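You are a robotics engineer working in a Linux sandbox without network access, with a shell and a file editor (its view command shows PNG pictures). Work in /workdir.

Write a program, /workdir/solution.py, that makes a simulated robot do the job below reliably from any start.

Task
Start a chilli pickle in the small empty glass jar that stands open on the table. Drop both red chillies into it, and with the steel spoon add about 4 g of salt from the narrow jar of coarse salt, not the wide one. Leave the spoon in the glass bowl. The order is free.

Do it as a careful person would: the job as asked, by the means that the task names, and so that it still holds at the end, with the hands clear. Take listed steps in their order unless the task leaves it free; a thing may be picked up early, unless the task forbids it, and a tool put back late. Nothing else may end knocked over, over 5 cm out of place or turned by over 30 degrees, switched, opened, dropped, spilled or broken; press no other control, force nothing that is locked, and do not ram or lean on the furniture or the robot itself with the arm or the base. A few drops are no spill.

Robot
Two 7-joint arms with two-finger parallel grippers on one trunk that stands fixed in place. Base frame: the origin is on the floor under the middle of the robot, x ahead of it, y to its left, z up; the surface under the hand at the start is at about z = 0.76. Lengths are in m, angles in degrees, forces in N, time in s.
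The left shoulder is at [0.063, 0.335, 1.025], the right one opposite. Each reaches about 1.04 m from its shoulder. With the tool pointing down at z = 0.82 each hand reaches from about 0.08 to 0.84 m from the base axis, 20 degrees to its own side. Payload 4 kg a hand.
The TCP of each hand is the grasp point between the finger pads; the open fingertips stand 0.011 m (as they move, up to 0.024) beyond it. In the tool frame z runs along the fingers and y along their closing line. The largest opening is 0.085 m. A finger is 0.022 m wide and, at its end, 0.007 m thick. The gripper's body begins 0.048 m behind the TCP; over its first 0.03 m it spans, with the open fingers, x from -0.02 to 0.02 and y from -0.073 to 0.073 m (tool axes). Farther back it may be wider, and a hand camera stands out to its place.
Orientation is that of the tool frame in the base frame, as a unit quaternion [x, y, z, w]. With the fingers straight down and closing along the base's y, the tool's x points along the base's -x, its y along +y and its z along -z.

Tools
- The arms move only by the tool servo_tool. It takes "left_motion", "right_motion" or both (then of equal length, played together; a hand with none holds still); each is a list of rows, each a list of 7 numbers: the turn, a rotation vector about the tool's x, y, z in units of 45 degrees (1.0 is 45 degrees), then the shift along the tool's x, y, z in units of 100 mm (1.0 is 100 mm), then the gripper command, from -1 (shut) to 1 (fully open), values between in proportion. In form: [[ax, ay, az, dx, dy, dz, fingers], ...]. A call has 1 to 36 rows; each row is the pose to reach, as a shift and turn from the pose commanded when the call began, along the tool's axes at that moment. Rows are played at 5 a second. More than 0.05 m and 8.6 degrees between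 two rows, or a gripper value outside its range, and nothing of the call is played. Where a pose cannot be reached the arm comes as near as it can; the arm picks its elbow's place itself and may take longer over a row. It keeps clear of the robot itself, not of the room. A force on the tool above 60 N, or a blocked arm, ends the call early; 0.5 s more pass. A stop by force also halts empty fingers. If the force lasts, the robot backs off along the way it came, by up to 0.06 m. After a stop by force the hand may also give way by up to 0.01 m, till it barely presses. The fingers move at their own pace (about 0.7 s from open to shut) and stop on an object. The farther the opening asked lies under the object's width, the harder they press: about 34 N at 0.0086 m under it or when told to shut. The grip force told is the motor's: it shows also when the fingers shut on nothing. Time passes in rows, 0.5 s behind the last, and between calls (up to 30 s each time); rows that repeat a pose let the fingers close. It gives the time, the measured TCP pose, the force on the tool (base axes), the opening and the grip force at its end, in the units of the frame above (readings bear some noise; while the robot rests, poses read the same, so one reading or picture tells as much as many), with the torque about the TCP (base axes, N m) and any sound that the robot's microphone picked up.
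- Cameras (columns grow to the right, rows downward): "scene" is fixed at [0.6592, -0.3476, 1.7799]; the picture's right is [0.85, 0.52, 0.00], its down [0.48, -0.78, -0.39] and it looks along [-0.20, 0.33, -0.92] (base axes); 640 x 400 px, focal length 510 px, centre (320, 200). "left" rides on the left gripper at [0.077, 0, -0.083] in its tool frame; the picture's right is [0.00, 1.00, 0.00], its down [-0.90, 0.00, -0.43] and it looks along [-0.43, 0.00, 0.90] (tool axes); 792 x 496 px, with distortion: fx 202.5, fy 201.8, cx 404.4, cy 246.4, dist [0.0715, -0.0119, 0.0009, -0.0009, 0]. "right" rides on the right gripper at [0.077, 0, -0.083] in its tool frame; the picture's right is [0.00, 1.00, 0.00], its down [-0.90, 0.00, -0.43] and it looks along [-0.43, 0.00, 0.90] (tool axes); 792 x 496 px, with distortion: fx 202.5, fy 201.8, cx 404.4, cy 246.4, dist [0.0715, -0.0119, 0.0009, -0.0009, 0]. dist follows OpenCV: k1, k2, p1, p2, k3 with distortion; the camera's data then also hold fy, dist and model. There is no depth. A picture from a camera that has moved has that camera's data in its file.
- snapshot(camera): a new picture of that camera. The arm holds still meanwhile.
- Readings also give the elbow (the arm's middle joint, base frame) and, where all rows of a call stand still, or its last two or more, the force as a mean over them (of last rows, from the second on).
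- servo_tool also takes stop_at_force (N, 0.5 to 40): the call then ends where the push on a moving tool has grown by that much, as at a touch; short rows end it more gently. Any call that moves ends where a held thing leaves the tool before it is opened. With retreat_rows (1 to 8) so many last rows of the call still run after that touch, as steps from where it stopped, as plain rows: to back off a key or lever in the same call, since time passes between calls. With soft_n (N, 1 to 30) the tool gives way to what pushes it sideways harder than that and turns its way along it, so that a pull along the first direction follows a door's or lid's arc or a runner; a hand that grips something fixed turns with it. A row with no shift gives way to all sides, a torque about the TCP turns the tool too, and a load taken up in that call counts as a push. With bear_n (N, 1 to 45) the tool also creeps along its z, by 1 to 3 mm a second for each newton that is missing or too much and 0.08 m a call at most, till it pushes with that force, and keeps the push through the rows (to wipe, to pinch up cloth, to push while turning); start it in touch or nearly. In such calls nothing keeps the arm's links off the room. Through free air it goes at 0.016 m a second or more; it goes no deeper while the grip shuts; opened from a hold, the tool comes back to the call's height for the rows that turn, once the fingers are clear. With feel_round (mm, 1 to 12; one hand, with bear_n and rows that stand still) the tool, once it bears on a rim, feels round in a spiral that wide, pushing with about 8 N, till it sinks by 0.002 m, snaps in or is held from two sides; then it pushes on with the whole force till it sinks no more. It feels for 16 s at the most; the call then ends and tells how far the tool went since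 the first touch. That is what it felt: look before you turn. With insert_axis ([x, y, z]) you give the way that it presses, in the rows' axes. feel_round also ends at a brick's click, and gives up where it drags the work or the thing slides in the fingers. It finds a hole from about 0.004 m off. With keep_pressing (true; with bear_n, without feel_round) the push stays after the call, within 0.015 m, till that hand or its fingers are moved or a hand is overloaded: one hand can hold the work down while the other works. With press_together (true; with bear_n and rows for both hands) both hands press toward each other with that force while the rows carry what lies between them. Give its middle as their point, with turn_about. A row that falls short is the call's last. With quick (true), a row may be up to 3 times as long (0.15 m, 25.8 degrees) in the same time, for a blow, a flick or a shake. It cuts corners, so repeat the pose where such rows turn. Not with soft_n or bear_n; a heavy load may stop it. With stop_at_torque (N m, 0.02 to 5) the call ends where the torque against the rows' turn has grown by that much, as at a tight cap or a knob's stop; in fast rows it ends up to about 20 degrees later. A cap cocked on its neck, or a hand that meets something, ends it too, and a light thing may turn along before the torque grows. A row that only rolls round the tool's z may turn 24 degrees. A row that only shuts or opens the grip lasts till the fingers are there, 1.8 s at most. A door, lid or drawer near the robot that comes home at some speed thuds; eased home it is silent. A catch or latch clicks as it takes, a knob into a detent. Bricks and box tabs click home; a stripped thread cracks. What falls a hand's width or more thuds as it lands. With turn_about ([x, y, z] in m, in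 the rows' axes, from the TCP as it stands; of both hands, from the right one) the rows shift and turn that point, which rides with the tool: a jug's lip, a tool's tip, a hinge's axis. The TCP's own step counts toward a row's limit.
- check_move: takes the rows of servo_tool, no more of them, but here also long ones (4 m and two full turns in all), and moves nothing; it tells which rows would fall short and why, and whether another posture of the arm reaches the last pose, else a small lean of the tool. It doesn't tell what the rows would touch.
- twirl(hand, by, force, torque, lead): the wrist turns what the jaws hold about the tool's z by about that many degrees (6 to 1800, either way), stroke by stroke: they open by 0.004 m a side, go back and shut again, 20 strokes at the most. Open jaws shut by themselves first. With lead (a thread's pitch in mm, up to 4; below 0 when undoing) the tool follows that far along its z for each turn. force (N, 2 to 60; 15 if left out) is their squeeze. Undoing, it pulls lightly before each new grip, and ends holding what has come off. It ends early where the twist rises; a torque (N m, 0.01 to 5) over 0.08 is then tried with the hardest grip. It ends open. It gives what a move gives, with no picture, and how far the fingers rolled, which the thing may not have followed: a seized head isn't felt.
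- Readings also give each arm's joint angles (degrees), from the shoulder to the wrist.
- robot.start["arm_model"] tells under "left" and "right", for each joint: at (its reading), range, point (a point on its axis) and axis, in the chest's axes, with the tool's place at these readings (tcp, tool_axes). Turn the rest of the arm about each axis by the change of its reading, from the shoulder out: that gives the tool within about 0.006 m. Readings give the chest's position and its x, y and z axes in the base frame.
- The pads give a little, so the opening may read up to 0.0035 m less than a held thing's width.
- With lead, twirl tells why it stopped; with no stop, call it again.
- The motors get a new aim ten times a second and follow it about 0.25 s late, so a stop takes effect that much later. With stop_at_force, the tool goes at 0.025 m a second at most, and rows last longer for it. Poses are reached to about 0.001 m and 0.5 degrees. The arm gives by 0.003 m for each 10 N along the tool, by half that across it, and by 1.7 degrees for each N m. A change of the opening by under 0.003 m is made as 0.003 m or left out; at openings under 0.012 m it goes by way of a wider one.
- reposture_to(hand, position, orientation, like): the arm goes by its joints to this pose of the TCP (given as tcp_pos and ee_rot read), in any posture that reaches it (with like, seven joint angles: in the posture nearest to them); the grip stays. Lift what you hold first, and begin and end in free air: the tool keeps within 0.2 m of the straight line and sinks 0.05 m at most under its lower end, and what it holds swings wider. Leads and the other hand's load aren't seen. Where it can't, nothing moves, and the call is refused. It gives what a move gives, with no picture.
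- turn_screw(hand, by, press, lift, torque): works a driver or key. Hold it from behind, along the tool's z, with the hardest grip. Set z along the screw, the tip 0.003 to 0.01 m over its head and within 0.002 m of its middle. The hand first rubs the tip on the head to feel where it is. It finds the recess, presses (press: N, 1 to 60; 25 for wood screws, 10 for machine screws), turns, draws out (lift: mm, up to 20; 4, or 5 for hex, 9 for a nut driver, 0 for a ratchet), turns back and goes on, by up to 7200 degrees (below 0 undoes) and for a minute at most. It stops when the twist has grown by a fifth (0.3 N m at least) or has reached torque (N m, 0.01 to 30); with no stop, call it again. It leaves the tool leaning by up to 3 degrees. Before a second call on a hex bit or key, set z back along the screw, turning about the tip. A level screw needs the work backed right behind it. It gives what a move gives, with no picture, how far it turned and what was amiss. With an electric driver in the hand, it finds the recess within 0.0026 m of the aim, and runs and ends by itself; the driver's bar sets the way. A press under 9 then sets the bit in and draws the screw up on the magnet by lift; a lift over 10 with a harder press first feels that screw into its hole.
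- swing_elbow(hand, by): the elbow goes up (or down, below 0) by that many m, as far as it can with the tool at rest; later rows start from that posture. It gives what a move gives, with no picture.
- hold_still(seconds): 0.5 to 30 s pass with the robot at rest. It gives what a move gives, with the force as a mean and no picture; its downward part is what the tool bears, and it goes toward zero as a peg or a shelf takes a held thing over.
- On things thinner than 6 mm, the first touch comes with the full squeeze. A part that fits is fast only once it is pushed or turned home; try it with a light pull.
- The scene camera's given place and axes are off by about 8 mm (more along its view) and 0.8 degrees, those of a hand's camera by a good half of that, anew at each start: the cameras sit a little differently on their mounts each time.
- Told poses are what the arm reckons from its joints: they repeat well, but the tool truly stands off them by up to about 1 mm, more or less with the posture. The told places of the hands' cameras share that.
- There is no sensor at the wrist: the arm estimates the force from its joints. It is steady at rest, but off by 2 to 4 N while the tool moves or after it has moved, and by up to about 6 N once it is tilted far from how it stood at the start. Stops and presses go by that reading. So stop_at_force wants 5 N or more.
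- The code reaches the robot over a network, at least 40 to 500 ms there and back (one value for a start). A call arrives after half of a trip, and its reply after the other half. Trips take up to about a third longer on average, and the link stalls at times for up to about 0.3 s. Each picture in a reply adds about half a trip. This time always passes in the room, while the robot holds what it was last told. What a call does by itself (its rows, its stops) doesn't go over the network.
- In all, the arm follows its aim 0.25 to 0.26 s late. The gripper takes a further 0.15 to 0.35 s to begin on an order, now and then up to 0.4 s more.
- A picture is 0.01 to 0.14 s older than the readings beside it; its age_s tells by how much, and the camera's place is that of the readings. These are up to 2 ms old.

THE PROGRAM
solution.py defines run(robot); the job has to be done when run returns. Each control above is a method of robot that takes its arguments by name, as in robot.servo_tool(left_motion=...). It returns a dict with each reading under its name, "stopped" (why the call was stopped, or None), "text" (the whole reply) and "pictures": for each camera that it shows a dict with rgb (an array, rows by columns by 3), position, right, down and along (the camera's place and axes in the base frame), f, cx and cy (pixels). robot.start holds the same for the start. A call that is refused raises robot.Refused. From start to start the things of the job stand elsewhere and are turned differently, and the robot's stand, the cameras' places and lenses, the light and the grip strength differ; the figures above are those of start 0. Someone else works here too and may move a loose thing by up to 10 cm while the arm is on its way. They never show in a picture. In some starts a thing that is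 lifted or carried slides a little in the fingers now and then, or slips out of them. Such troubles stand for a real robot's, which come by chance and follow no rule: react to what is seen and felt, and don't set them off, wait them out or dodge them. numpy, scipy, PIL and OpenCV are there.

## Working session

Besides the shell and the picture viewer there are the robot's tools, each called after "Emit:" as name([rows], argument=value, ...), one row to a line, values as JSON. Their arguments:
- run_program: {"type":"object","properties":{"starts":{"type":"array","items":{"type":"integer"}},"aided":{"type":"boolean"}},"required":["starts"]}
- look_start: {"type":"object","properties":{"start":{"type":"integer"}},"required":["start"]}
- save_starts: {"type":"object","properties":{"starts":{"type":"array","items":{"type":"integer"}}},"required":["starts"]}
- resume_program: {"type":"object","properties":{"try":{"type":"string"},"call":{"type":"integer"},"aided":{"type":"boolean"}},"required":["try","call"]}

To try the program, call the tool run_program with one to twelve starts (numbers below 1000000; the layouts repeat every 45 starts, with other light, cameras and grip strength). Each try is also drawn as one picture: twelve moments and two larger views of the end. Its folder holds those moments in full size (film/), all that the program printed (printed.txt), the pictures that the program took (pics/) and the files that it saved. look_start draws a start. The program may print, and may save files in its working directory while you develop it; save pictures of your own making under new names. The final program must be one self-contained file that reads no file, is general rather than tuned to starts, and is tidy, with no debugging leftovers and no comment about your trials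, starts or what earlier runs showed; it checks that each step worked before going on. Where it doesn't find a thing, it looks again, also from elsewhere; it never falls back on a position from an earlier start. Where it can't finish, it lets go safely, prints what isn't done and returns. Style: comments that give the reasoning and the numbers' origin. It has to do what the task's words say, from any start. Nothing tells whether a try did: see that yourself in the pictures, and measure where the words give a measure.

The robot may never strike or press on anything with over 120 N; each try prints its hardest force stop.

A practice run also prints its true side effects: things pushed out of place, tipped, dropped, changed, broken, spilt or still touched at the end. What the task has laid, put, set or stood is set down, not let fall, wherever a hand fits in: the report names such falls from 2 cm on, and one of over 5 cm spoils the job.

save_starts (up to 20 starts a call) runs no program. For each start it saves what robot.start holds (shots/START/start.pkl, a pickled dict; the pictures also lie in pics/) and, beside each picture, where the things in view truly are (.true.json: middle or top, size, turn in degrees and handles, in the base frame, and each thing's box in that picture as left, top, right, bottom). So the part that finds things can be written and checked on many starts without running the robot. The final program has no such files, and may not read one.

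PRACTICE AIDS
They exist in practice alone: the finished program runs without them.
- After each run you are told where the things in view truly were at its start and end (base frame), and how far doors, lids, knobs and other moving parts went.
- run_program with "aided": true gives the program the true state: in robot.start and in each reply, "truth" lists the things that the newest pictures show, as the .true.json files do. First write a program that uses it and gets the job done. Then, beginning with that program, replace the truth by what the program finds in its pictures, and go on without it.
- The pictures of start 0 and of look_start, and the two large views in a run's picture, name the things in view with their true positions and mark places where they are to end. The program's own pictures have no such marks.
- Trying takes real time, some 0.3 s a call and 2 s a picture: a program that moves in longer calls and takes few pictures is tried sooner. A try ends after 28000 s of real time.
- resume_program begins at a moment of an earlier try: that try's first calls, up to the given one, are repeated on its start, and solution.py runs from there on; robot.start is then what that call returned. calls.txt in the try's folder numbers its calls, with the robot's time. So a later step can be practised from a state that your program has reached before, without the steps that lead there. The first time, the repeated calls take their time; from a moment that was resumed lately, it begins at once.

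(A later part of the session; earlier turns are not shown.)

```bash
cd /workdir && cat src/10_geometry.py src/30_arms.py
```

```text
"""Starts a chilli pickle: about 4 g of salt and both red chillies go into the small empty jar.

The two hand cameras find everything, after they have been set right against the tablecloth. The right hand takes
the spoon; the left one tilts the narrow salt jar toward it. Each spoonful is tipped out deep in the pickle jar,
and the grains on its floor are counted until they make up 4 g. Then the salt jar and the spoon go back, and the
chillies are dropped in. Every step looks again just before it acts, and checks afterwards what it has done.

Lengths are in m and angles in degrees unless a comment says otherwise; a pose is a 4 by 4 matrix in the base
frame. The things' sizes are measured from pictures of them; their places are found anew each time.
"""
import itertools

import cv2
import numpy as np
from scipy import ndimage
from scipy.optimize import least_squares
from scipy.spatial import cKDTree
from scipy.spatial.transform import Rotation

UP = np.array([0.0, 0.0, 1.0])
HANDS = ("left", "right")
OTHER = {"left": "right", "right": "left"}
TABLE = 0.76


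def unit(v):
    v = np.asarray(v, float)
    return v / np.linalg.norm(v)


def heading(azimuth, dip=0.0):
    """Unit vector at that azimuth, dip degrees below the level."""
    a, d = np.radians(azimuth), np.radians(dip)
    return np.array([np.cos(a) * np.cos(d), np.sin(a) * np.cos(d), -np.sin(d)])


def azimuth_of(v):
    return float(np.degrees(np.arctan2(v[1], v[0])))


def dip_of(v):
    return float(np.degrees(np.arcsin(np.clip(-unit(v)[2], -1, 1))))


def wrap(degrees):
    return (degrees + 180.0) % 360.0 - 180.0


def turn(axis, degrees):
    return Rotation.from_rotvec(unit(axis) * np.radians(degrees)).as_matrix()


def axes(z, x):
    """Rotation whose third column is z and whose first is as near to x as can be."""
    z = unit(z)
    x = unit(np.asarray(x, float) - z * np.dot(x, z))
    return np.column_stack([x, np.cross(z, x), z])


def pose(position=(0, 0, 0), rotation=np.eye(3)):
    T = np.eye(4)
    T[:3, :3], T[:3, 3] = rotation, position
    return T


def inverse(T):
    return pose(-T[:3, :3].T @ T[:3, 3], T[:3, :3].T)


def carry(T, points):
    return np.asarray(points, float) @ T[:3, :3].T + T[:3, 3]


def shifted(T, by):
    return pose(T[:3, 3] + by, T[:3, :3])


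def swung(T, point, axis, degrees):
    """T turned about the line through point."""
    R = turn(axis, degrees)
    return pose(point + R @ (T[:3, 3] - point), R @ T[:3, :3])


def gap(A, B):
    """Distance (m) and angle (degrees) between two poses."""
    cos = (np.trace(A[:3, :3].T @ B[:3, :3]) - 1) / 2
    return np.linalg.norm(A[:3, 3] - B[:3, 3]), np.degrees(np.arccos(np.clip(cos, -1, 1)))


def line(A, B, step=0.04, swing=7.5):
    """Poses from A (left out) to B, no more than step and swing apart."""
    distance, angle = gap(A, B)
    n = max(1, int(np.ceil(max(distance / step, angle / swing))))
    spin = Rotation.from_matrix(A[:3, :3].T @ B[:3, :3]).as_rotvec()
    return [pose(A[:3, 3] + (B[:3, 3] - A[:3, 3]) * k / n,
                 A[:3, :3] @ Rotation.from_rotvec(spin * k / n).as_matrix()) for k in range(1, n + 1)]


def route(poses, step=0.04, swing=7.5):
    return [T for A, B in zip(poses, poses[1:]) for T in line(A, B, step, swing)]


def circle(centre, radius, normal=UP, n=72):
    R = axes(normal, [0.36, 0.8, 0.48])
    t = np.arange(n) * 2 * np.pi / n
    return np.asarray(centre) + radius * (np.outer(np.cos(t), R[:, 0]) + np.outer(np.sin(t), R[:, 1]))


# ---------------------------------------------------------------- the arms and what is in their way

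class Arm:
    """Kinematics of one arm from the told model. Every method works on a batch of postures."""

    def __init__(self, start, hand):
        model, chest = start["arm_model"][hand], np.array(start["chest position"])
        self.zero, self.limits = np.radians(model["at"]), np.radians(model["range"])
        self.points = np.array(model["point"]) + chest
        self.axes = np.array([unit(a) for a in model["axis"]])
        self.shoulder = self.points[1]
        self.tool = pose(np.array(model["tcp"]) + chest,
                         Rotation.from_matrix(np.array(model["tool_axes"]).T).as_matrix())
        self.twists = np.zeros((7, 4, 4))
        for twist, axis, point in zip(self.twists, self.axes, self.points):
            twist[:3, :3] = np.cross(axis, np.eye(3)).T
            twist[:3, 3] = -np.cross(axis, point)

    def forward(self, q):
        """Tool pose, and a point and the direction of each joint axis."""
        t = (q - self.zero)[..., None, None]
        links = np.eye(4) + np.sin(t) * self.twists + (1 - np.cos(t)) * (self.twists @ self.twists)
        for i in range(1, 7):
            links[..., i, :, :] = links[..., i - 1, :, :] @ links[..., i, :, :]
        R = links[..., :3, :3]
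        return (links[..., 6, :, :] @ self.tool, (R @ self.points[..., None])[..., 0] + links[..., :3, 3],
                (R @ self.axes[..., None])[..., 0])

    def approach(self, q, goal, rounds, frozen=()):
        """Least joint motion toward the goals, which is also how the robot follows its rows.
        Returns the postures and how far they fall short (m; a radian counts as 0.3 m)."""
        for k in range(rounds + 1):
            T, points, directions = self.forward(q)
            spin = Rotation.from_matrix(goal[:, :3, :3] @ T[:, :3, :3].transpose(0, 2, 1)).as_rotvec()
            error = np.hstack([goal[:, :3, 3] - T[:, :3, 3], 0.3 * spin])
            if k == rounds:
                return q, np.linalg.norm(error, axis=1)
            J = np.concatenate([np.cross(directions, T[:, None, :3, 3] - points), 0.3 * directions], 2)
            J[:, list(frozen)] = 0
            step = (J @ np.linalg.solve(J.transpose(0, 2, 1) @ J + 1e-4 * np.eye(6), error[..., None]))[..., 0]
            step *= np.minimum(1, 0.4 / (np.abs(step).max(1, keepdims=True) + 1e-9))
            q = np.clip(q + step, *self.limits.T)

    def follow(self, q, paths):
        """Postures and shortfalls along paths of tool poses; short paths wait at their end."""
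        postures, shortfalls = [], []
        for k in range(max(map(len, paths))):
            q, short = self.approach(q, np.array([p[min(k, len(p) - 1)] for p in paths]), 3)
            postures.append(q)
            shortfalls.append(short)
        return np.stack(postures, 1), np.stack(shortfalls, 1)

    def upright(self, goals):
        """For each goal the two postures with the elbow on top: wrist bent one way or the other."""
        goals = np.repeat(np.array(goals), 2, 0)
        upper, fore, hand = 0.421, 0.314, 0.31          # link lengths, from the told model
        wrist = goals[:, :3, 3] - hand * goals[:, :3, 2] - self.shoulder
        span = np.clip(np.linalg.norm(wrist, axis=1), 0.25, 0.73)
        q = np.zeros((len(goals), 7))
        q[:, 0] = -np.arctan2(wrist[:, 1], wrist[:, 0])
        q[:, 1] = (np.arctan2(np.hypot(wrist[:, 0], wrist[:, 1]), wrist[:, 2])
                   - np.arccos((upper ** 2 + span ** 2 - fore ** 2) / (2 * upper * span)))
        q[:, 3] = np.arccos((span ** 2 - upper ** 2 - fore ** 2) / (2 * upper * fore))
        # The three wrist joints are Euler angles about their axes as they stand at zero.
        T, _, directions = self.forward(q)
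        z, y = directions[:, 4], directions[:, 5]
        y = y - z * np.sum(y * z, 1, keepdims=True)
        B = np.stack([np.cross(y, z), y, z], 2)
        rest = B.transpose(0, 2, 1) @ goals[:, :3, :3] @ T[:, :3, :3].transpose(0, 2, 1) @ B
        side = np.tile([1.0, -1.0], len(goals) // 2)
        q[:, 4] = np.arctan2(side * rest[:, 1, 2], side * rest[:, 0, 2])
        q[:, 5] = side * np.arccos(np.clip(rest[:, 2, 2], -1, 1))
        q[:, 6] = np.arctan2(side * rest[:, 2, 1], -side * rest[:, 2, 0]) * np.sign(np.sum(z * directions[:, 6], 1))
        return self.approach(np.clip(q, *self.limits.T), goals, 6)[0]

    def strain(self, q):
        """Cost of a posture: joints near their ends, the arm nearly stretched, the elbow swung aside."""
        room = np.degrees(np.minimum(q - self.limits[:, 0], self.limits[:, 1] - q))
        stretched = np.maximum(0, 30 - np.degrees(q[..., 3])) / 20
        return np.sum((np.maximum(0, 14 - room) / 8) ** 2, -1) + stretched ** 2 + (q[..., 2] / 1.3) ** 2

    def balls(self, q, opening, load):
        """The arm, the hand and its load as balls (x, y, z, radius). The hand's are measured from
        side views: fingers, knuckles, body, the camera, the boxes beside and behind it."""
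        half = opening / 2
        hand = [(0, s * y, z, r) for s in (-1, 1) for y, z, r in
                ((half + 0.004, 0.005, 0.011), (half + 0.012, -0.02, 0.014), (0.03 + 0.55 * half, -0.055, 0.02))]
        hand += [(0, 0, -0.078, 0.028), (0, 0, -0.125, 0.039), (0, 0, -0.18, 0.038), (0, 0, -0.24, 0.041),
                 (0.082, 0, -0.097, 0.026), (-0.04, 0, -0.098, 0.022),
                 (0.065, 0.025, -0.152, 0.027), (0.065, -0.025, -0.152, 0.027)]
        hand = np.array(hand + list(load))
        T, points, _ = self.forward(q)
        centres = hand[:, :3] @ np.swapaxes(T[..., :3, :3], -1, -2) + T[..., None, :3, 3]
        shoulder, elbow, wrist = (points[..., i:i + 1, :] for i in (1, 3, 5))
        share = np.array([[0.25], [0.5], [0.75], [1.0]])
        centres = np.concatenate([centres, elbow + share * (wrist - elbow), shoulder + share * (elbow - shoulder)], -2)
        radii = np.concatenate([hand[:, 3], [0.05, 0.05, 0.05, 0.056, 0.055, 0.055, 0.055, 0.062]])
        return np.concatenate([centres, np.broadcast_to(radii[:, None], centres.shape[:-1] + (1,))], -1)


class Room:
    """What stands on the table: a height map of everything that hides the cloth, and the glass
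    things, which hide nothing, as upright cylinders (x, y, radius, top)."""
    UNSEEN = TABLE + 0.125      # where the cloth was not seen, something as tall as the jars may stand

    def __init__(self):
        self.grid = Grid((0.1, -0.8), (1.3, 0.8), 0.005)
        self.heights = np.full(self.grid.shape, self.UNSEEN)
        self.cloth = self.heights == TABLE          # where bare cloth was seen
        self.glass = {}

    def survey(self, pictures):
        """Where two pictures show the same piece of cloth, both lines of sight to it are free.
        The map holds the highest point that no such line passes through."""
        fine = Grid((0.1, -0.8), (1.3, 0.8), 0.0025)
        points = fine.points(TABLE)
        flats, usable = [], []
        for p in pictures:
            flat = blur(p.sample(np.log(p.rgb[..., 1].astype(np.float32) + 12), points), 1.3)
            flats.append(flat - blur(flat, 5))
            usable.append(p.shows(points) & (p.grain(points) < 0.006))
        cloth = np.zeros((len(pictures),) + fine.shape, np.float32)
        for a, b in itertools.combinations(range(len(pictures)), 2):
            alike = 2 * blur(flats[a] * flats[b], 3) / (blur(flats[a] ** 2 + flats[b] ** 2, 3) + 0.0004)
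            same = cv2.morphologyEx(np.uint8((alike > 0.75) & usable[a] & usable[b]), cv2.MORPH_OPEN, np.ones((7, 7)))
            cloth[[a, b]] += same
        levels = np.arange(TABLE + 0.01, self.UNSEEN, 0.01)
        solid = np.ones((len(levels),) + self.grid.shape, bool)
        for layer, z in zip(solid, levels):
            for p, seen in zip(pictures, cloth):
                cells = fine.cell(p.eye + (self.grid.points(z) - p.eye) * (p.eye[2] - TABLE) / (p.eye[2] - z))
                layer &= cv2.remap(seen, np.float32(cells[..., 1]), np.float32(cells[..., 0]), cv2.INTER_NEAREST) == 0
        # What floats was only hidden: a thing stands on the table, and overhangs its foot by 15 mm at most.
        solid = ndimage.binary_opening(solid, np.ones((1, 3, 3)))
        standing = solid & ndimage.maximum_filter(np.logical_and.accumulate(solid), (1, 7, 7))
        self.heights = np.max(np.where(standing, levels[:, None, None] + 0.005, TABLE), 0)
        self.cloth = self.heights == TABLE

    def clear(self, centre, radius):
        self.heights[np.linalg.norm(self.grid.points(0)[..., :2] - centre[:2], axis=-1) < radius] = TABLE

    def open_up(self, centre, radius):
        """Round a small thing on open cloth, what counts as unseen is the air beyond the table's edge."""
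        parts = ndimage.label(self.heights > TABLE)[0]
        unseen = np.isin(parts, parts[self.heights > self.UNSEEN - 0.005])
        self.heights[unseen & (np.linalg.norm(self.grid.points(0)[..., :2] - centre[:2], axis=-1) < radius)] = TABLE

    def height(self, points):
        cells = np.rint(self.grid.cell(points)).astype(int)
        return self.heights[tuple(np.clip(cells[..., k], 0, self.grid.shape[k] - 1) for k in (0, 1))]

    def crowding(self, balls, margin, skip=()):
        """How deep (m) the balls, grown by margin, reach into things, at the worst."""
        centres, radii = balls[..., :3], balls[..., 3] + margin
        worst = np.zeros(radii.shape)
        low = centres[..., 2] - radii < self.UNSEEN
        c, r = centres[low], radii[low]
        deep = np.zeros(len(r))
        underside = np.vstack([-UP, circle(-0.55 * UP, 0.83, n=8)])
        for direction in underside:
            points = c + r[:, None] * direction
            top = self.height(points)
            deep = np.maximum(deep, np.where(top > TABLE, top, TABLE - margin - 0.006) - points[:, 2])
        deep = np.minimum(deep, 0.012)          # the map is coarse and errs on the tall side
        for name, (x, y, radius, top) in self.glass.items():
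            if name not in skip:
                outside = np.hypot(c[:, 0] - x, c[:, 1] - y) - radius
                above = c[:, 2] - top
                away = np.where(np.maximum(outside, above) > 0,
                                np.hypot(np.maximum(outside, 0), np.maximum(above, 0)), np.maximum(outside, above))
                deep = np.maximum(deep, r - away)
        worst[low] = deep
        return worst


class GiveUp(Exception):
    """A step cannot be done; the text says why."""


class Hands:
    """The robot: its readings, its pictures, and moves that are checked against the model first."""

    def __init__(self, robot):
        self.robot, self.now = robot, robot.start
        self.arms = {h: Arm(robot.start, h) for h in HANDS}
        self.aim = {h: self.tool(h) for h in HANDS}
        self.grip = {h: 1.0 for h in HANDS}
        self.load = {h: [] for h in HANDS}
        self.mounts = {name: np.zeros(6) for name in HANDS}
        self.room = Room()
        self.stop = None            # why the last move was stopped

    def tool(self, hand):
        return pose(self.now[hand + "_tcp_pos"], Rotation.from_quat(self.now[hand + "_ee_rot"]).as_matrix())

    def joints(self, hand):
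        return np.radians(self.now[hand + "_joint angles"])

    def opening(self, hand):
        return self.now[hand + "_gripper_width"]

    def picture(self, camera, reply=None):
        reply = reply or self.robot.snapshot(camera=camera)
        return Picture(reply["pictures"][camera], self.mounts[camera], camera, self.tool(camera), self.opening(camera))

    def play(self, hand, path, opening=None, **options):
        """Runs the tool through these poses. Returns whether it got to the last one."""
        if opening is not None:
            self.grip[hand] = float(np.clip(opening / 0.0425 - 1, -1, 1))
        for first in range(0, len(path), 36):
            part = path[first:first + 36]
            steps = [inverse(self.aim[hand]) @ T for T in part]
            rows = [[*map(float, Rotation.from_matrix(S[:3, :3]).as_rotvec() / (np.pi / 4)),
                     *map(float, S[:3, 3] / 0.1), self.grip[hand]] for S in steps]
            self.now = self.robot.servo_tool(**{hand + "_motion": rows}, **options)
            self.stop = self.now["stopped"]
            if "blocked" in (self.stop or ""):      # the arm swings back to where it was stopped
                self.now = self.robot.hold_still(seconds=1.0)
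            distance, angle = gap(part[-1], self.tool(hand))
            while not self.stop and (distance > 0.003 or angle > 1.5):      # near full stretch the arm settles slowly
                DEBUG('   LATE', hand, round(distance, 4), round(angle, 1), self.now['time_s'])
                self.now, before = self.robot.hold_still(seconds=0.5), distance + 0.002 * angle
                distance, angle = gap(part[-1], self.tool(hand))
                if distance + 0.002 * angle > before - 0.0005:
                    break
            # Rows count from the commanded pose, which becomes the measured one after a stop.
            self.aim[hand] = part[-1] if not self.stop and distance < 0.003 and angle < 1.5 else self.tool(hand)
            if self.stop or distance > 0.008 or angle > 3:
                return False
        return True

    def move(self, hand, *poses, step=0.04, swing=7.5, **options):
        return self.play(hand, route([self.aim[hand], *poses], step, swing), **options)

    def fingers(self, hand, opening):
        """A row that only works the fingers lasts till they are there."""
        self.play(hand, [self.aim[hand]], opening)
        return self.opening(hand)

    def clearance(self, hand, balls, skip=()):
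        """For each way, how near (m) the hand and the forearm come to the rest of the robot."""
        other = OTHER[hand]
        # The arms' own posts and the mast between them, as seen in the scene picture.
        fixed = [(x, y, z, 0.05) for x, y in ((0.06, 0.33), (0.06, -0.33), (-0.02, 0)) for z in (0.8, 0.88, 0.96)]
        fixed = np.array(fixed + [(-0.02, 0, z, 0.04) for z in np.arange(1.04, 1.6, 0.08)])
        if other not in skip:
            arm = self.arms[other].balls(self.joints(other), self.opening(other), self.load[other])
            fixed = np.vstack([fixed, arm])
        flat = balls[..., :-4, :].reshape(-1, 4)
        apart = np.sqrt(np.maximum(np.sum(flat[:, :3] ** 2, 1)[:, None] + np.sum(fixed[:, :3] ** 2, 1)
                                   - 2 * flat[:, :3] @ fixed[:, :3].T, 0)) - flat[:, 3:] - fixed[:, 3]
        return apart.min(1).reshape(len(balls), -1).min(1)

    def costs(self, hand, postures, shortfalls, opening, skip):
        """One number for each way through these postures; over 100 it must not be taken."""
        arm = self.arms[hand]
        balls = arm.balls(postures, opening, self.load[hand])
        apart = self.clearance(hand, balls, skip)
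        deep = self.room.crowding(balls, 0.012, skip).max(1)
        jerk = np.degrees(np.abs(np.diff(postures, axis=1, prepend=postures[:, :1]))).max((1, 2))
        return (arm.strain(postures).max(1) + arm.strain(postures[:, -1]) + 1000 * (shortfalls.max(1) > 0.003)
                + np.sum((deep / 0.003) ** 2, 1) + 200 * (deep.max(1) > 0.0121)
                + (np.maximum(0, 0.02 - apart) / 0.003) ** 2 + (np.maximum(0, jerk - 18) / 10) ** 2)

    def postures(self, hand, ways):
        """Postures and shortfalls along each of these ways, from the present posture."""
        return self.arms[hand].follow(np.tile(self.joints(hand), (len(ways), 1)), ways)

    def effort(self, hand, ways, skip):
        return self.costs(hand, *self.postures(hand, ways), self.opening(hand), skip)

    def rank(self, hand, options, opening=None, skip=()):
        """options are (penalty, key poses). Tries each from the elbow-up postures at its first pose;
        returns (cost, index, posture) of those that can be done, best first."""
        arm = self.arms[hand]
        starts = arm.upright([keys[0] for _, keys in options])
        paths = [[keys[0]] + route(keys, 0.04, 12) for _, keys in options for _ in range(2)]
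        cost = self.costs(hand, *arm.follow(starts, paths), opening or self.opening(hand), skip)
        total = cost + np.repeat([penalty for penalty, _ in options], 2)
        return [(total[k], k // 2, starts[k]) for k in np.argsort(total) if cost[k] < 100]

    def reach(self, hand, options, opening=None, skip=(), steady=False, step=0.045, swing=8.0, worse=12):
        """Brings the tool to the first pose of the best option and returns that option's index.
        Ways there are straight or by the joints, and arched more or less; steady allows only
        straight ones, which keep a load level. Where the best way ends worse than the best posture
        by that much, the arm changes its posture instead, if it can."""
        arm, here, q = self.arms[hand], self.aim[hand], self.joints(hand)
        width = opening or self.opening(hand)
        ranked = self.rank(hand, options, opening, skip)
        if not ranked:
            raise GiveUp("the %s hand has no clear way to the place" % hand)
        ways = []
        for _, index, goal in ranked[:10]:
            first = options[index][1][0]
            shapes = [line(here, first, 0.02, 4)]
            if not steady:
                shapes.append(list(arm.forward(np.linspace(q, goal, 40)[1:-1])[0]) + [first])
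            for shape, arch in itertools.product(shapes, (0, 0.06, 0.13)):
                rise = arch * np.minimum(1, 5 * np.minimum(s := np.linspace(0, 1, len(shape) + 1)[1:], 1 - s))
                ways.append((index, thin([here] + [shifted(T, UP * z) for T, z in zip(shape, rise)], step, swing)))
        postures, shortfalls = self.postures(hand, [way for _, way in ways])
        # What the hand is bound for (skip) is kept clear of on the way, unless the hand starts from it.
        cost, careful = (self.costs(hand, postures, shortfalls, width, s) for s in (skip, set(skip) & set(HANDS)))
        # With the elbow raised on arrival, what comes after depends only on which way the wrist is bent.
        after = {(index, goal[5] > 0): total for total, index, goal in ranked}
        total = np.minimum(careful, 500) + 1000 * (cost >= 100) + [
            after.get((index, end[5] > 0), 1000) + 0.03 * len(way) for (index, way), end in zip(ways, postures[:, -1])]
        index, way = ways[int(np.argmin(total))]
        if total.min() < (1000 if steady else min(ranked[0][0] + worse, 1000)):
            if not self.play(hand, way, opening):
                raise GiveUp("the %s hand did not get through" % hand)
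            self.raise_elbow(hand)
            if steady or self.can(hand, options[index][1], skip):
                return index
        elif steady:
            raise GiveUp("the %s hand has no level way to the place" % hand)
        for _, index, goal in ranked[:4]:
            if self.change_posture(hand, options[index][1][0], goal, opening):
                return index
        if worse < 1000:
            return self.reach(hand, options, opening, skip, steady, step, swing, 1000)
        raise GiveUp("the %s arm cannot change its posture" % hand)

    def can(self, hand, keys, skip=()):
        """Whether the tool can go through these poses from the present posture."""
        return self.effort(hand, [route([self.aim[hand], *keys], 0.04, 12)], skip)[0] < 100

    def raise_elbow(self, hand):
        """Following the tool lets the elbow drift aside, and the more so the further it has drifted."""
        arm = self.arms[hand]
        elbows = arm.forward(np.vstack([arm.upright([self.aim[hand]])[0], self.joints(hand)]))[1][:, 3]
        if elbows[0, 2] - elbows[1, 2] > 0.015:
            self.now = self.robot.swing_elbow(hand=hand, by=float(elbows[0, 2] - elbows[1, 2]))
            DEBUG('   elbow', hand, (elbows[0] - elbows[1]).round(3), np.degrees(self.joints(hand)).round(), gap(self.aim[hand], self.tool(hand)), self.now['time_s'])

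    def change_posture(self, hand, target, goal, opening):
        """Goes by the joints, high above everything. The robot refuses a way on which the hand would hang low,
        as it does while the wrist straightens; that is then done in stages, with the shoulder leant back.
        Returns whether there was such a way."""
        arm = self.arms[hand]
        raised, high = (shifted(T, UP * max(0, 1.05 - T[2, 3])) for T in (self.aim[hand], target))
        lifts = [line(self.aim[hand], raised), line(target, high)]
        first, last = arm.follow(np.array([self.joints(hand), goal]), lifts)[0][:, -1]
        direct, staged = np.linspace(first, last, 25), np.linspace(first, last, 25)
        for _ in range(4):      # a radian of the shoulder lifts the hand by about 0.6 m
            staged[1:-1, 1] -= np.maximum(0, 1.1 - arm.forward(staged[1:-1])[0][:, 2, 3]) / 0.6
        ways = np.array([np.vstack([np.linspace(self.joints(hand), first, 5), way]) for way in (direct, staged)])
        clear = self.clearance(hand, arm.balls(ways, self.opening(hand), self.load[hand])) > 0
        if clear.any() and raised[2, 3] > self.aim[hand][2, 3] + 0.01:
            self.move(hand, raised)
        if not (clear[0] and self.by_joints(hand, last)
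                or clear[1] and all(self.by_joints(hand, posture) for posture in staged[6::6])):
            return False
        if not self.move(hand, target, opening=opening):
            raise GiveUp("the %s hand did not get through" % hand)
        return True

    def by_joints(self, hand, posture):
        T = self.arms[hand].forward(posture)[0]
        try:
            self.now = self.robot.reposture_to(hand=hand, position=T[:3, 3].tolist(), like=np.degrees(posture).tolist(),
                                               orientation=Rotation.from_matrix(T[:3, :3]).as_quat().tolist())
        except self.robot.Refused as why:
            DEBUG('   REFUSED reposture', hand, np.degrees(self.joints(hand)).round(), np.degrees(posture).round(), why)
            return False
        self.aim[hand] = self.tool(hand)
        DEBUG('   reposture', hand, np.degrees(posture).round(), np.degrees(self.joints(hand)).round(), self.tool(hand)[:3, 3].round(2), self.now['time_s'], self.now['stopped'])
        return True


def thin(poses, step, swing):
    """As few rows as step and swing allow along these poses (the first is left out)."""
    fine = route(poses, step / 4, swing / 4)
    rows, last = [], poses[0]
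    for T, following in zip(fine, fine[1:]):
        distance, angle = gap(last, following)
        if distance > step or angle > swing:
            rows.append(last := T)
    return rows + [poses[-1]]
```

```bash
cd /workdir && cat src/60_job.py src/65_keeping.py
```

```text
# ---------------------------------------------------------------- handling and looking

# Where the hands look from: position, azimuth and dip of the tool. The camera looks 25 degrees lower.
VIEWS = (("left", (0.48, 0.27, 1.04), -8, 56), ("right", (0.46, -0.22, 1.04), 15, 56),
         ("right", (0.68, -0.17, 1.02), 20, 42), ("left", (0.78, 0.25, 1.02), -12, 42))
MORE_VIEWS = (("left", (0.72, 0.45, 1.04), 20, 42), ("right", (0.70, -0.45, 1.04), -15, 42),
              ("right", (0.55, -0.10, 1.06), 35, 65), ("left", (0.55, 0.10, 1.06), -35, 65))
NEAR_VIEWS = (("right", (0.42, -0.28, 1.05), 0, 70), ("left", (0.42, 0.08, 1.05), -20, 70))
REST = {"left": pose((0.52, 0.33, 1.05), axes(heading(0, 50), UP)),
        "right": pose((0.57, -0.28, 1.05), axes(heading(58, 15), UP))}


class Slipped(Exception):
    """A thing has left the fingers, or was never between them."""


def back(T, distance):
    return shifted(T, -distance * T[:3, 2])


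class Worker(Hands):
    """Knows where the vessels stand and what the hands hold, and keeps checking both."""

    def __init__(self, robot):
        super().__init__(robot)
        self.pictures = [self.picture(h, robot.start) for h in HANDS]
        self.places = {}                        # middle of each vessel's rim
        self.homes = {}                         # where that belongs
        self.trails = {}                        # times and places of its sightings since it was last set down
        self.held = {h: None for h in HANDS}
        self.in_hand = {}                       # pose of the held thing in the tool frame
        self.bulk = {}                          # balls round it, in its own frame
        self.width = {}                         # opening that the fingers read on it
        self.on_spoon = 0.0                     # grams of salt

    def go(self, hand, *poses, **options):
        arrived = self.move(hand, *poses, **options)
        self.feel(hand, arrived)
        if not arrived:
            raise GiveUp("the %s hand was stopped (%s)" % (hand, self.stop))

    def go_best(self, hand, options, opening=None, make_room=True, **more):
        """Where there is no way, the other hand may be what bars it."""
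        try:
            index = self.reach(hand, options, None if self.held[hand] else opening, **more)
        except GiveUp as reason:
            DEBUG('   BARRED', hand, reason, self.stop)
            self.feel(hand, False)
            if not make_room or gap(self.aim[OTHER[hand]], REST[OTHER[hand]])[0] < 0.01:
                raise
            self.rest(OTHER[hand], make_room=False)
            return self.go_best(hand, options, opening, False, **more)
        self.feel(hand, True)
        return index

    def feel(self, hand, arrived):
        """Fingers that have lost their thing shut further."""
        if self.held[hand] and not arrived:
            self.now = self.robot.hold_still(seconds=1.0)
        for h in HANDS:
            told = h == hand and "left the tool" in (self.stop or "")
            if self.held[h] and (told or self.opening(h) < 0.35 * self.width[h]):
                name = self.held[h]
                self.release(h, self.width[h] + 0.02)
                raise Slipped("the %s slipped out of the %s hand" % (name, h))

    def grasp(self, hand, name, widths, in_hand, balls):
        """Shuts the fingers; balls (x, y, z, radius) give the thing's bulk in its own frame."""
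        before, width = self.opening(hand), self.fingers(hand, 0.0)
        DEBUG('   grasp', hand, name, width, self.now[hand + '_finger_force'], self.now[hand + '_contact_force'], self.now['time_s'])
        if not widths[0] <= width <= widths[1]:
            self.fingers(hand, before)
            self.go(hand, back(self.aim[hand], 0.06), step=0.02)
            raise Slipped("the %s hand did not get hold of the %s" % (hand, name))
        self.held[hand], self.width[hand], self.bulk[hand] = name, width, balls
        self.trails.pop(name, None)
        self.hold(hand, in_hand)

    def hold(self, hand, in_hand):
        self.in_hand[hand] = in_hand
        self.load[hand] = [(*carry(in_hand, ball[:3]), ball[3]) for ball in self.bulk[hand]]

    def release(self, hand, opening):
        self.held[hand], self.load[hand] = None, []
        self.fingers(hand, opening)

    def holding(self, hand, thing):
        """The tool pose that has the held thing at this pose."""
        return thing @ inverse(self.in_hand[hand])

    def rise(self, hand):
        """Straight up, till the hand is over the jars; at full stretch it has to draw in, too."""
        here = self.aim[hand]
        if here[2, 3] < 0.95:
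            inward = unit((self.arms[hand].shoulder - here[:3, 3]) * [1, 1, 0])
            ends = [shifted(here, (0.96 - here[2, 3]) * UP + more * inward) for more in (0, 0.03, 0.08)]
            short = self.postures(hand, [line(here, end) for end in ends])[1].max(1)
            self.go(hand, ends[int(np.argmin(np.maximum(short, 0.002)))], step=0.025)

    def rest(self, hand, make_room=True):
        """Aside and high up. A hand that would spill salt on the way stays where it is."""
        if self.held[hand] != "salt jar" and not (self.held[hand] == "spoon" and self.on_spoon):
            self.rise(hand)
            aside = REST[hand] @ BY_THE_FACES if self.held[hand] == "spoon" else REST[hand]
            self.go_best(hand, [(0, [aside])], 0.085, make_room)

    def make_way(self, hand, place):
        if np.linalg.norm(self.aim[hand][:3, 3] - place) < 0.27 and gap(self.aim[hand], REST[hand])[0] > 0.01:
            self.rest(hand)

    def insist(self, step):
        """A step starts from what it sees and holds, so after a mishap it is simply begun again:
        up to eight times after a slip, twice after anything else. That includes a picture that
        shows too little to reckon with."""
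        patience = 8
        while True:
            try:
                return step()
            except (Slipped, GiveUp, self.robot.Refused, ValueError, LookupError, cv2.error) as mishap:
                DEBUG('MISHAP', mishap, '' if isinstance(mishap, (Slipped, GiveUp)) else __import__('traceback').format_exc(), self.now['time_s'], self.stop, [self.tool(h)[:3, 3].round(3) for h in HANDS])
                patience -= 1 if isinstance(mishap, Slipped) else 3
                if patience < 0:
                    raise GiveUp(mishap)
                print("Trying again: %s." % mishap)

    def look_from(self, views):
        """Pictures from those of the views that a free hand can get to."""
        pictures = []
        for hand, position, azimuth, dip in views:
            view = pose(position, axes(heading(azimuth, dip), UP))
            options = [(100 * more, [shifted(view, more * UP)]) for more in (0, 0.05)]
            if not self.held[hand] and self.rank(hand, options, 0.085, HANDS):
                self.go_best(hand, options, opening=0.085)
                pictures.append(self.picture(hand))
        return pictures

    def creeps(self, name):
        places = np.reshape([place for _, place in self.trails.get(name, [])], (-1, 3))
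        return np.sum(np.linalg.norm(np.diff(places, axis=0), axis=1) > 0.004) > 1

    def note(self, name, place):
        """A vessel belongs where it first stood, or where someone has set it since. That shows as one long
        step, whereas a jar that creeps makes many short ones, of 12 mm a second at the most."""
        place = np.array([*place[:2], RIMS[name][1]])
        self.homes.setdefault(name, place)
        if name in self.trails:
            time, last = self.trails[name][-1]
            if np.linalg.norm(place - last) > max(0.045, 0.012 * (self.now["time_s"] - time) * self.creeps(name)):
                self.homes[name] = self.homes[name] + place - last
                DEBUG('   SOMEONE moved', name, (place - last).round(3))
                del self.trails[name]
        self.trails.setdefault(name, []).append((self.now["time_s"], place))
        self.places[name] = place
        self.room.glass[name] = (place[0], place[1], RIMS[name][2], RIMS[name][1] + 0.001)
        self.room.clear(place, RIMS[name][2] + 0.03)

    def place(self, name):
        if name not in self.places:
            raise GiveUp("the %s was not found" % name)
        return self.places[name]

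    def survey(self):
        """Looks over the table, sets the cameras right and finds the three vessels."""
        for views in (VIEWS, MORE_VIEWS):
            self.pictures += self.look_from(views)
            calibrate(self.pictures[-8:], self.mounts)
            self.room.survey(self.pictures)
            for name in ("glass bowl", "salt jar", "empty jar"):
                self.search(name)
            if len(self.places) == 3:
                return

    def search(self, name):
        """Where a vessel has not shown plainly, the likeliest places are looked at from close by and from two sides."""
        doubted = []
        while name not in self.places and len(doubted) < 3:
            place, score = find_vessel(self.pictures, name, *WORKTOP, [*self.places.values(), *doubted])
            DEBUG(name, place.round(4), round(score, 2))
            if score < 0.27:
                doubted.append(place)
                hand = min(HANDS, key=lambda h: np.linalg.norm(self.arms[h].shoulder - place))
                self.make_way(OTHER[hand], place)
                toward = azimuth_of(place - self.arms[hand].shoulder)
                close = self.look_from([(hand, place - 0.22 * heading(way, 40), way, 40)
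                                        for way in (toward - 25, toward + 25)])
                pictures = close if len(close) == 2 else close + self.pictures
                place, score = find_vessel(pictures, name, place, 0.11, self.places.values())
                DEBUG('   closely', len(close), place.round(4), round(score, 2), TRUTH(name))
            if score >= 0.27:
                self.note(name, place)

    def view(self, hand):
        """A picture in which what the hand holds is known to hide the room."""
        picture = self.picture(hand)
        picture.cover = [(*carry(picture.tool, ball[:3]), ball[3]) for ball in self.load[hand]]
        return picture

    def still_there(self, name, hand, blind=False):
        """Checks a vessel's place and makes it more exact. One that is off may be on the move, so two
        looks have to agree, less closely if it keeps moving. A faint rim only counts where it is
        expected, and the flatter the view, the fainter it may be; blind says that this view is known
        to show none. Returns the last picture, or None if the vessel is gone."""
        for tolerance in (0.004, 0.006, 0.01, 0.015):
            picture, last = self.view(hand), self.places[name]
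            place, score = find_vessel([picture], name, last, 0.012)
            DEBUG('   check', name, place.round(4), (place - last).round(4), round(score, 2), 'dip', round(dip_of(last - picture.eye)), TRUTH(name))
            if score < 0.45:        # the foot of a jar's neck, 15 mm from its rim, scores up to that much
                further, better = find_vessel([picture], name, last, 0.045)
                DEBUG('   wider', further.round(4), round(better, 2))
                if better > max(0.36, score + 0.1):
                    place, score = further, better
            if score < 0.3:
                needed = np.interp(dip_of(last - picture.eye), (25, 45), (0.16, 0.22))
                return picture if blind or find_vessel([picture], name, last, 0.003)[1] > needed else None
            self.note(name, place)
            if np.linalg.norm(place - last) < tolerance:
                return picture
        return None

    def find_again(self, name, hand):
        """A vessel is not where it was: it may have been moved by up to 0.1 m. The hand goes to the spots
        that show that patch best, and does not turn, so that it spills nothing. One picture can mistake
        a ring at another height for the rim; two from 9 cm apart cannot. They must agree to 4 mm, or to
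        24 mm where both show the rim plainly, for a jar that is still moving."""
        self.rise(hand)
        last, picture = self.places[name], self.view(hand)
        others = [place for other, place in self.places.items() if other != name and other in self.room.glass]
        offsets = np.arange(-0.36, 0.37, 0.04)
        spots = np.array([[last[0] + x, last[1] + y, z] for x in offsets for y in offsets for z in (0.98, 1.04, 1.10)])
        patch = np.vstack([circle(last, radius, n=12) for radius in (0.04, 0.09, 0.13)])
        patch = patch - (spots - picture.tool[:3, 3])[:, None]         # as it would lie from each spot
        merit = np.mean(picture.shows(patch) * np.minimum(1, 0.0015 / picture.grain(patch)) ** 2, 1)
        merit -= 0.4 * np.linalg.norm(spots - picture.tool[:3, 3], axis=1)
        grid = Grid.around(last, 0.28, 0.002)
        before = np.zeros(grid.shape)
        away = np.linalg.norm(grid.points(last[2]) - last, axis=-1)
        for reach in (0, 0.13, 0.13, 0.21, 0.21):
            order = np.argsort(-merit)[:120]
            ways = [line(self.aim[hand], pose(spot, self.aim[hand][:3, :3]), 0.025) for spot in spots[order]]
            best = int(np.argmin(self.effort(hand, ways, (name,)) / 100 - merit[order]))
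            if self.can(hand, ways[best][-1:], (name,)):
                self.go(hand, ways[best][-1], step=0.025)
            merit[np.linalg.norm(spots - spots[order[best]], axis=1) < 0.09] = -1
            picture = self.view(hand)
            scores = vessel_scores([picture], name, grid, others)
            close, loose = (np.minimum(scores, ndimage.maximum_filter(before, cells)) for cells in (5, 25))
            cell, score = peak(np.maximum(close, loose - 0.2) * (away < reach))
            DEBUG('   again', name, grid.at(cell, 0).round(4), round(score, 2), TRUTH(name))
            if score > 0.24:
                return self.note(name, find_vessel([picture], name, grid.at(cell, 0), 0.008)[0])
            before = np.maximum(before, scores)
        raise GiveUp("the %s is not to be seen" % name)

    def come_to(self, hand, name, options_for, closer=0, **more):
        """Goes to the first pose of the best option for that vessel, and on by so many more, and makes
        sure at both that the vessel has not been moved meanwhile. Returns the option's index and the
        last picture."""
        blind = False
        for _ in range(4):
            index = self.go_best(hand, options_for(self.place(name)), **more)
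            picture = self.still_there(name, hand, blind)
            if picture and closer:
                self.go(hand, *options_for(self.places[name])[index][1][1:closer + 1], step=0.02, swing=5)
                picture = self.still_there(name, hand, blind)
            if picture:
                return index, picture
            missed = self.places[name]
            self.find_again(name, hand)
            blind = np.linalg.norm(self.places[name] - missed) < 0.005
        raise GiveUp("the %s does not stay in its place" % name)

    def look_at(self, hand, name, aside=0, dip=50):
        """A picture of that vessel from about 0.2 m, seen so far aside of the way that the arm reaches."""
        def options(place):
            toward = azimuth_of(place - self.arms[hand].shoulder) + aside
            return [(abs(more) / 20 + far * 10 + steeper / 5, [pose(place - far * z, axes(z, UP))])
                    for more in (0, -20, 20) for steeper in (0, 20) for far in (0.2, 0.26)
                    for z in [heading(toward + more, dip + steeper)]]

        return self.come_to(hand, name, options, opening=0.085)[1]


# ---------------------------------------------------------------- keeping the jars in their places

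HOVER = 0.017               # a jar that is only shifted is lifted no higher than it could safely fall
FOOT = 0.043                # a grain this far from a jar's axis is clear of its foot


class Keeper(Worker):
    """There are stray grains on the cloth. A jar that stands on one rides on it from the first jolt on,
    and creeps away by several mm a second. So such a jar is stood on clean cloth, close to its place."""

    def nearest_hand(self, name):
        free = [hand for hand in HANDS if not self.held[hand]]
        if not free:
            raise GiveUp("no hand is free")
        hand = min(free, key=lambda h: np.linalg.norm(self.arms[h].shoulder - self.place(name)))
        self.make_way(OTHER[hand], self.places[name])
        self.rise(hand)
        return hand

    def look_down_on(self, hand, name):
        """Four pictures from 0.26 m over the cloth, so that each spot is clear of the rim in some. The open
        fingers pass 20 mm over the glass; the flatter the hand has to lie, the further back it stays."""
        camera = (inverse(self.pictures[0].tool) @ self.pictures[0].place())[:3, 3]

        def options(rim):
            toward, found = azimuth_of(rim - self.arms[hand].shoulder), []
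            slants = (55, 0), (45, 0.01), (35, 0.04), (25, 0.08)
            for more, (dip, short) in itertools.product(range(-45, 46, 15), slants):
                R = axes(heading(toward + more, dip), UP)
                eyes = [rim + 0.145 * UP + axes(UP, heading(toward + more)) @ [ahead - short, aside, 0]
                        for ahead, aside in ((-0.06, 0), (-0.01, 0.05), (-0.01, -0.05), (0, 0))]
                found.append((abs(more) / 30 + 100 * short, [pose(eye - R @ camera, R) for eye in eyes]))
            return found

        index, picture = self.come_to(hand, name, options, opening=0.085)
        pictures = [picture]
        for view in options(self.places[name])[index][1][1:]:
            self.go(hand, view)
            TAG('down')
            pictures.append(self.picture(hand))
        return litter_round_jar(pictures, self.places[name])

    def take_by_neck(self, hand, name):
        """The fingertips go either side of the neck, their lowest corner 12 mm under the rim and as much
        of them before its widest point as behind it. The camera then looks down through the mouth."""
        def options(rim):
            toward, found = azimuth_of(rim - self.arms[hand].shoulder), []
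            for more, dip in itertools.product(range(-60, 61, 15), (50, 43, 35)):
                R = axes(heading(toward + more, dip), UP)
                corner = rim - 0.012 * UP + 0.012 / np.tan(np.radians(2 * dip)) * heading(toward + more)
                grip = pose(corner - R @ [-0.011, 0, 0.017], R)
                keys = [shifted(back(grip, 0.03), 0.07 * UP), shifted(grip, 0.02 * UP), grip,
                        shifted(grip, self.homes[name] - rim + HOVER * UP)]
                found.append((abs(more) / 30 + (50 - dip) / 5, keys))
            return found

        index, _ = self.come_to(hand, name, options, closer=1, opening=0.085, skip=(name,))
        _, over, grip, _ = options(self.places[name])[index][1]
        if not self.move(hand, over, grip, step=0.005, stop_at_force=8):
            self.go(hand, shifted(over, 0.02 * UP))
            raise Slipped("the %s moved from under the fingers" % name)
        if self.creeps(name):       # it has moved on, and will by half as much again till the fingers are shut
            grip = shifted(grip, 1.5 * (self.rim_close_by(hand, name) - self.places[name]))
            self.move(hand, grip)
        neck = 2 * RIMS[name][0]
        self.grasp(hand, name, (neck - 0.007, neck + 0.008), inverse(grip) @ pose(self.places[name]), [])
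        self.places[name] = self.rim_close_by(hand, name)
        self.hold(hand, inverse(grip) @ pose(self.places[name]))

    def rim_close_by(self, hand, name):
        place, score = find_vessel([self.picture(hand)], name, self.places[name], 0.025)
        DEBUG('   close by', place.round(4), (place - self.places[name]).round(4), round(score, 2), TRUTH(name))
        return place if score > 0.45 else self.places[name]

    def free_spots(self, hand, name, things):
        """Places within 42 mm of the jar's own that the hand can bring it to, and the cost of each. Beyond
        0.93 m the shoulder lifts it only slowly, and beyond 0.96 m not at all."""
        home, rim, grip = self.homes[name][:2], self.places[name][:2], self.aim[hand]
        spots = Grid.around(home, 0.042, 0.003).points(0).reshape(-1, 3)[:, :2]
        spots = spots[np.linalg.norm(spots - home, axis=1) < 0.042]
        effort = self.effort(hand, [[shifted(grip, [*(spot - rim), HOVER])] for spot in spots], (name,))
        walls = [circle((x, y, 0), radius + 0.015)[:, :2]
                 for other, (x, y, radius, _) in self.room.glass.items() if other != name]
        room = cKDTree(np.vstack([things, *walls, home + 1])).query(spots)[0]
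        shift, stretch = (np.linalg.norm(spots - origin, axis=1) for origin in (home, self.arms[hand].shoulder[:2]))
        in_reach = (effort < 100) & (stretch < max(0.93, stretch[np.argmin(shift)] + 0.003))
        free = in_reach & (room > FOOT) | (shift < 0.001)
        costs = shift + 3 * np.maximum(0, 0.052 - room) + np.interp(stretch, (0.93, 0.95, 1.05), (0, 0.01, 0.4))
        return spots[free], costs[free]

    def stand_on_clean_cloth(self, hand, name, grains, things):
        """Grains that a jar is lifted off skip away by up to 40 mm, and on the cloth's pale threads they hardly
        show. So the jar is dabbed on the best spot between two pictures, till nothing skips any more. The longer
        that takes, the further it may go to avoid a grain."""
        def over(spot, height):
            return shifted(grip, [*(spot - self.places[name][:2]), height])

        self.take_by_neck(hand, name)
        spots, costs = self.free_spots(hand, name, things)
        grip, spot, left, come = self.aim[hand], self.places[name][:2], *np.zeros((2, 0, 2))
        try:
            if np.linalg.norm(spot - self.arms[hand].shoulder[:2]) < 0.96:
                self.go(hand, over(spot, HOVER), step=0.015)
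            for dabs in range(14):
                stayed = cKDTree(np.vstack([left, spot + 1])).query(grains)[0] > 0.004
                grains = np.vstack([grains[stayed & (np.linalg.norm(grains - spot, axis=1) > 0.037)], come])
                dirt = np.clip((FOOT + 0.004 - np.linalg.norm(spots[:, None] - grains, axis=-1)) / 0.004, 0, 1).sum(1)
                spot = spots[np.argmin(costs + (0.024 + 0.002 * dabs) * dirt)]
                self.go(hand, over(spot, HOVER), step=0.015)
                TAG('before')
                before = self.picture(hand)
                self.feel(hand, self.move(hand, over(spot, -0.001), step=0.004, stop_at_force=8))
                self.go(hand, over(spot, HOVER), step=0.015)
                TAG('after')
                left, come = skipped_grains(before, self.picture(hand), np.array([*spot, RIMS[name][1] + HOVER]))
                DEBUG('   dab', dabs, ((spot - self.homes[name][:2]) * 1000).round(), 'left', ((left - spot) * 1000).round().tolist(), 'come', ((come - spot) * 1000).round().tolist(), TRUTH(name))
                if not len(left) and not len(come):
                    break
        finally:
            if self.held[hand]:
                down = shifted(self.aim[hand], (grip[2, 3] - 0.001 - self.aim[hand][2, 3]) * UP)
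                self.move(hand, down, step=0.004, stop_at_force=8)
                self.release(hand, 0.085)
            self.note(name, carry(self.tool(hand), self.in_hand[hand][:3, 3]))
            here = self.aim[hand]
            self.go(hand, shifted(here, 0.025 * UP), shifted(back(here, 0.03), 0.09 * UP), step=0.025)

    def stays(self, hand, name):
        """Whether the jar is within 46 mm of its place and at rest: two looks then agree to 0.3 mm."""
        if not self.still_there(name, hand):
            self.look_at(hand, name)
        before = self.places[name]
        self.now = self.robot.hold_still(seconds=4.0)
        return (bool(self.still_there(name, hand)) and np.linalg.norm(self.places[name] - before) < 0.001
                and np.linalg.norm(self.places[name] - self.homes[name]) < 0.046)

    def settle(self, hand, name):
        for _ in range(3):
            if self.stays(hand, name):
                return
            self.stand_on_clean_cloth(hand, name, *self.look_down_on(hand, name))
        if not self.stays(hand, name):
            raise GiveUp("the %s does not stay where it is set" % name)

    def clear_footing(self):
        """Before anything is dropped into the pickle jar. Through its foot a grain can be too faint to
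        see, so those close by are taken as a sign, too."""
        hand = self.nearest_hand("empty jar")
        grains, things = self.look_down_on(hand, "empty jar")
        DEBUG('   grains', [g for g in ((grains - self.places['empty jar'][:2]) * 1000).round().tolist() if np.hypot(*g) < 90], TRUTH('empty jar'))
        if np.any(np.linalg.norm(grains - self.places["empty jar"][:2], axis=1) < 0.075):
            self.stand_on_clean_cloth(hand, "empty jar", grains, things)
        self.settle(hand, "empty jar")

    def stop_creeping(self):
        if self.creeps("empty jar"):
            self.mind("empty jar")

    def mind(self, name):
        hand = self.nearest_hand(name)
        self.look_at(hand, name)
        self.settle(hand, name)
```

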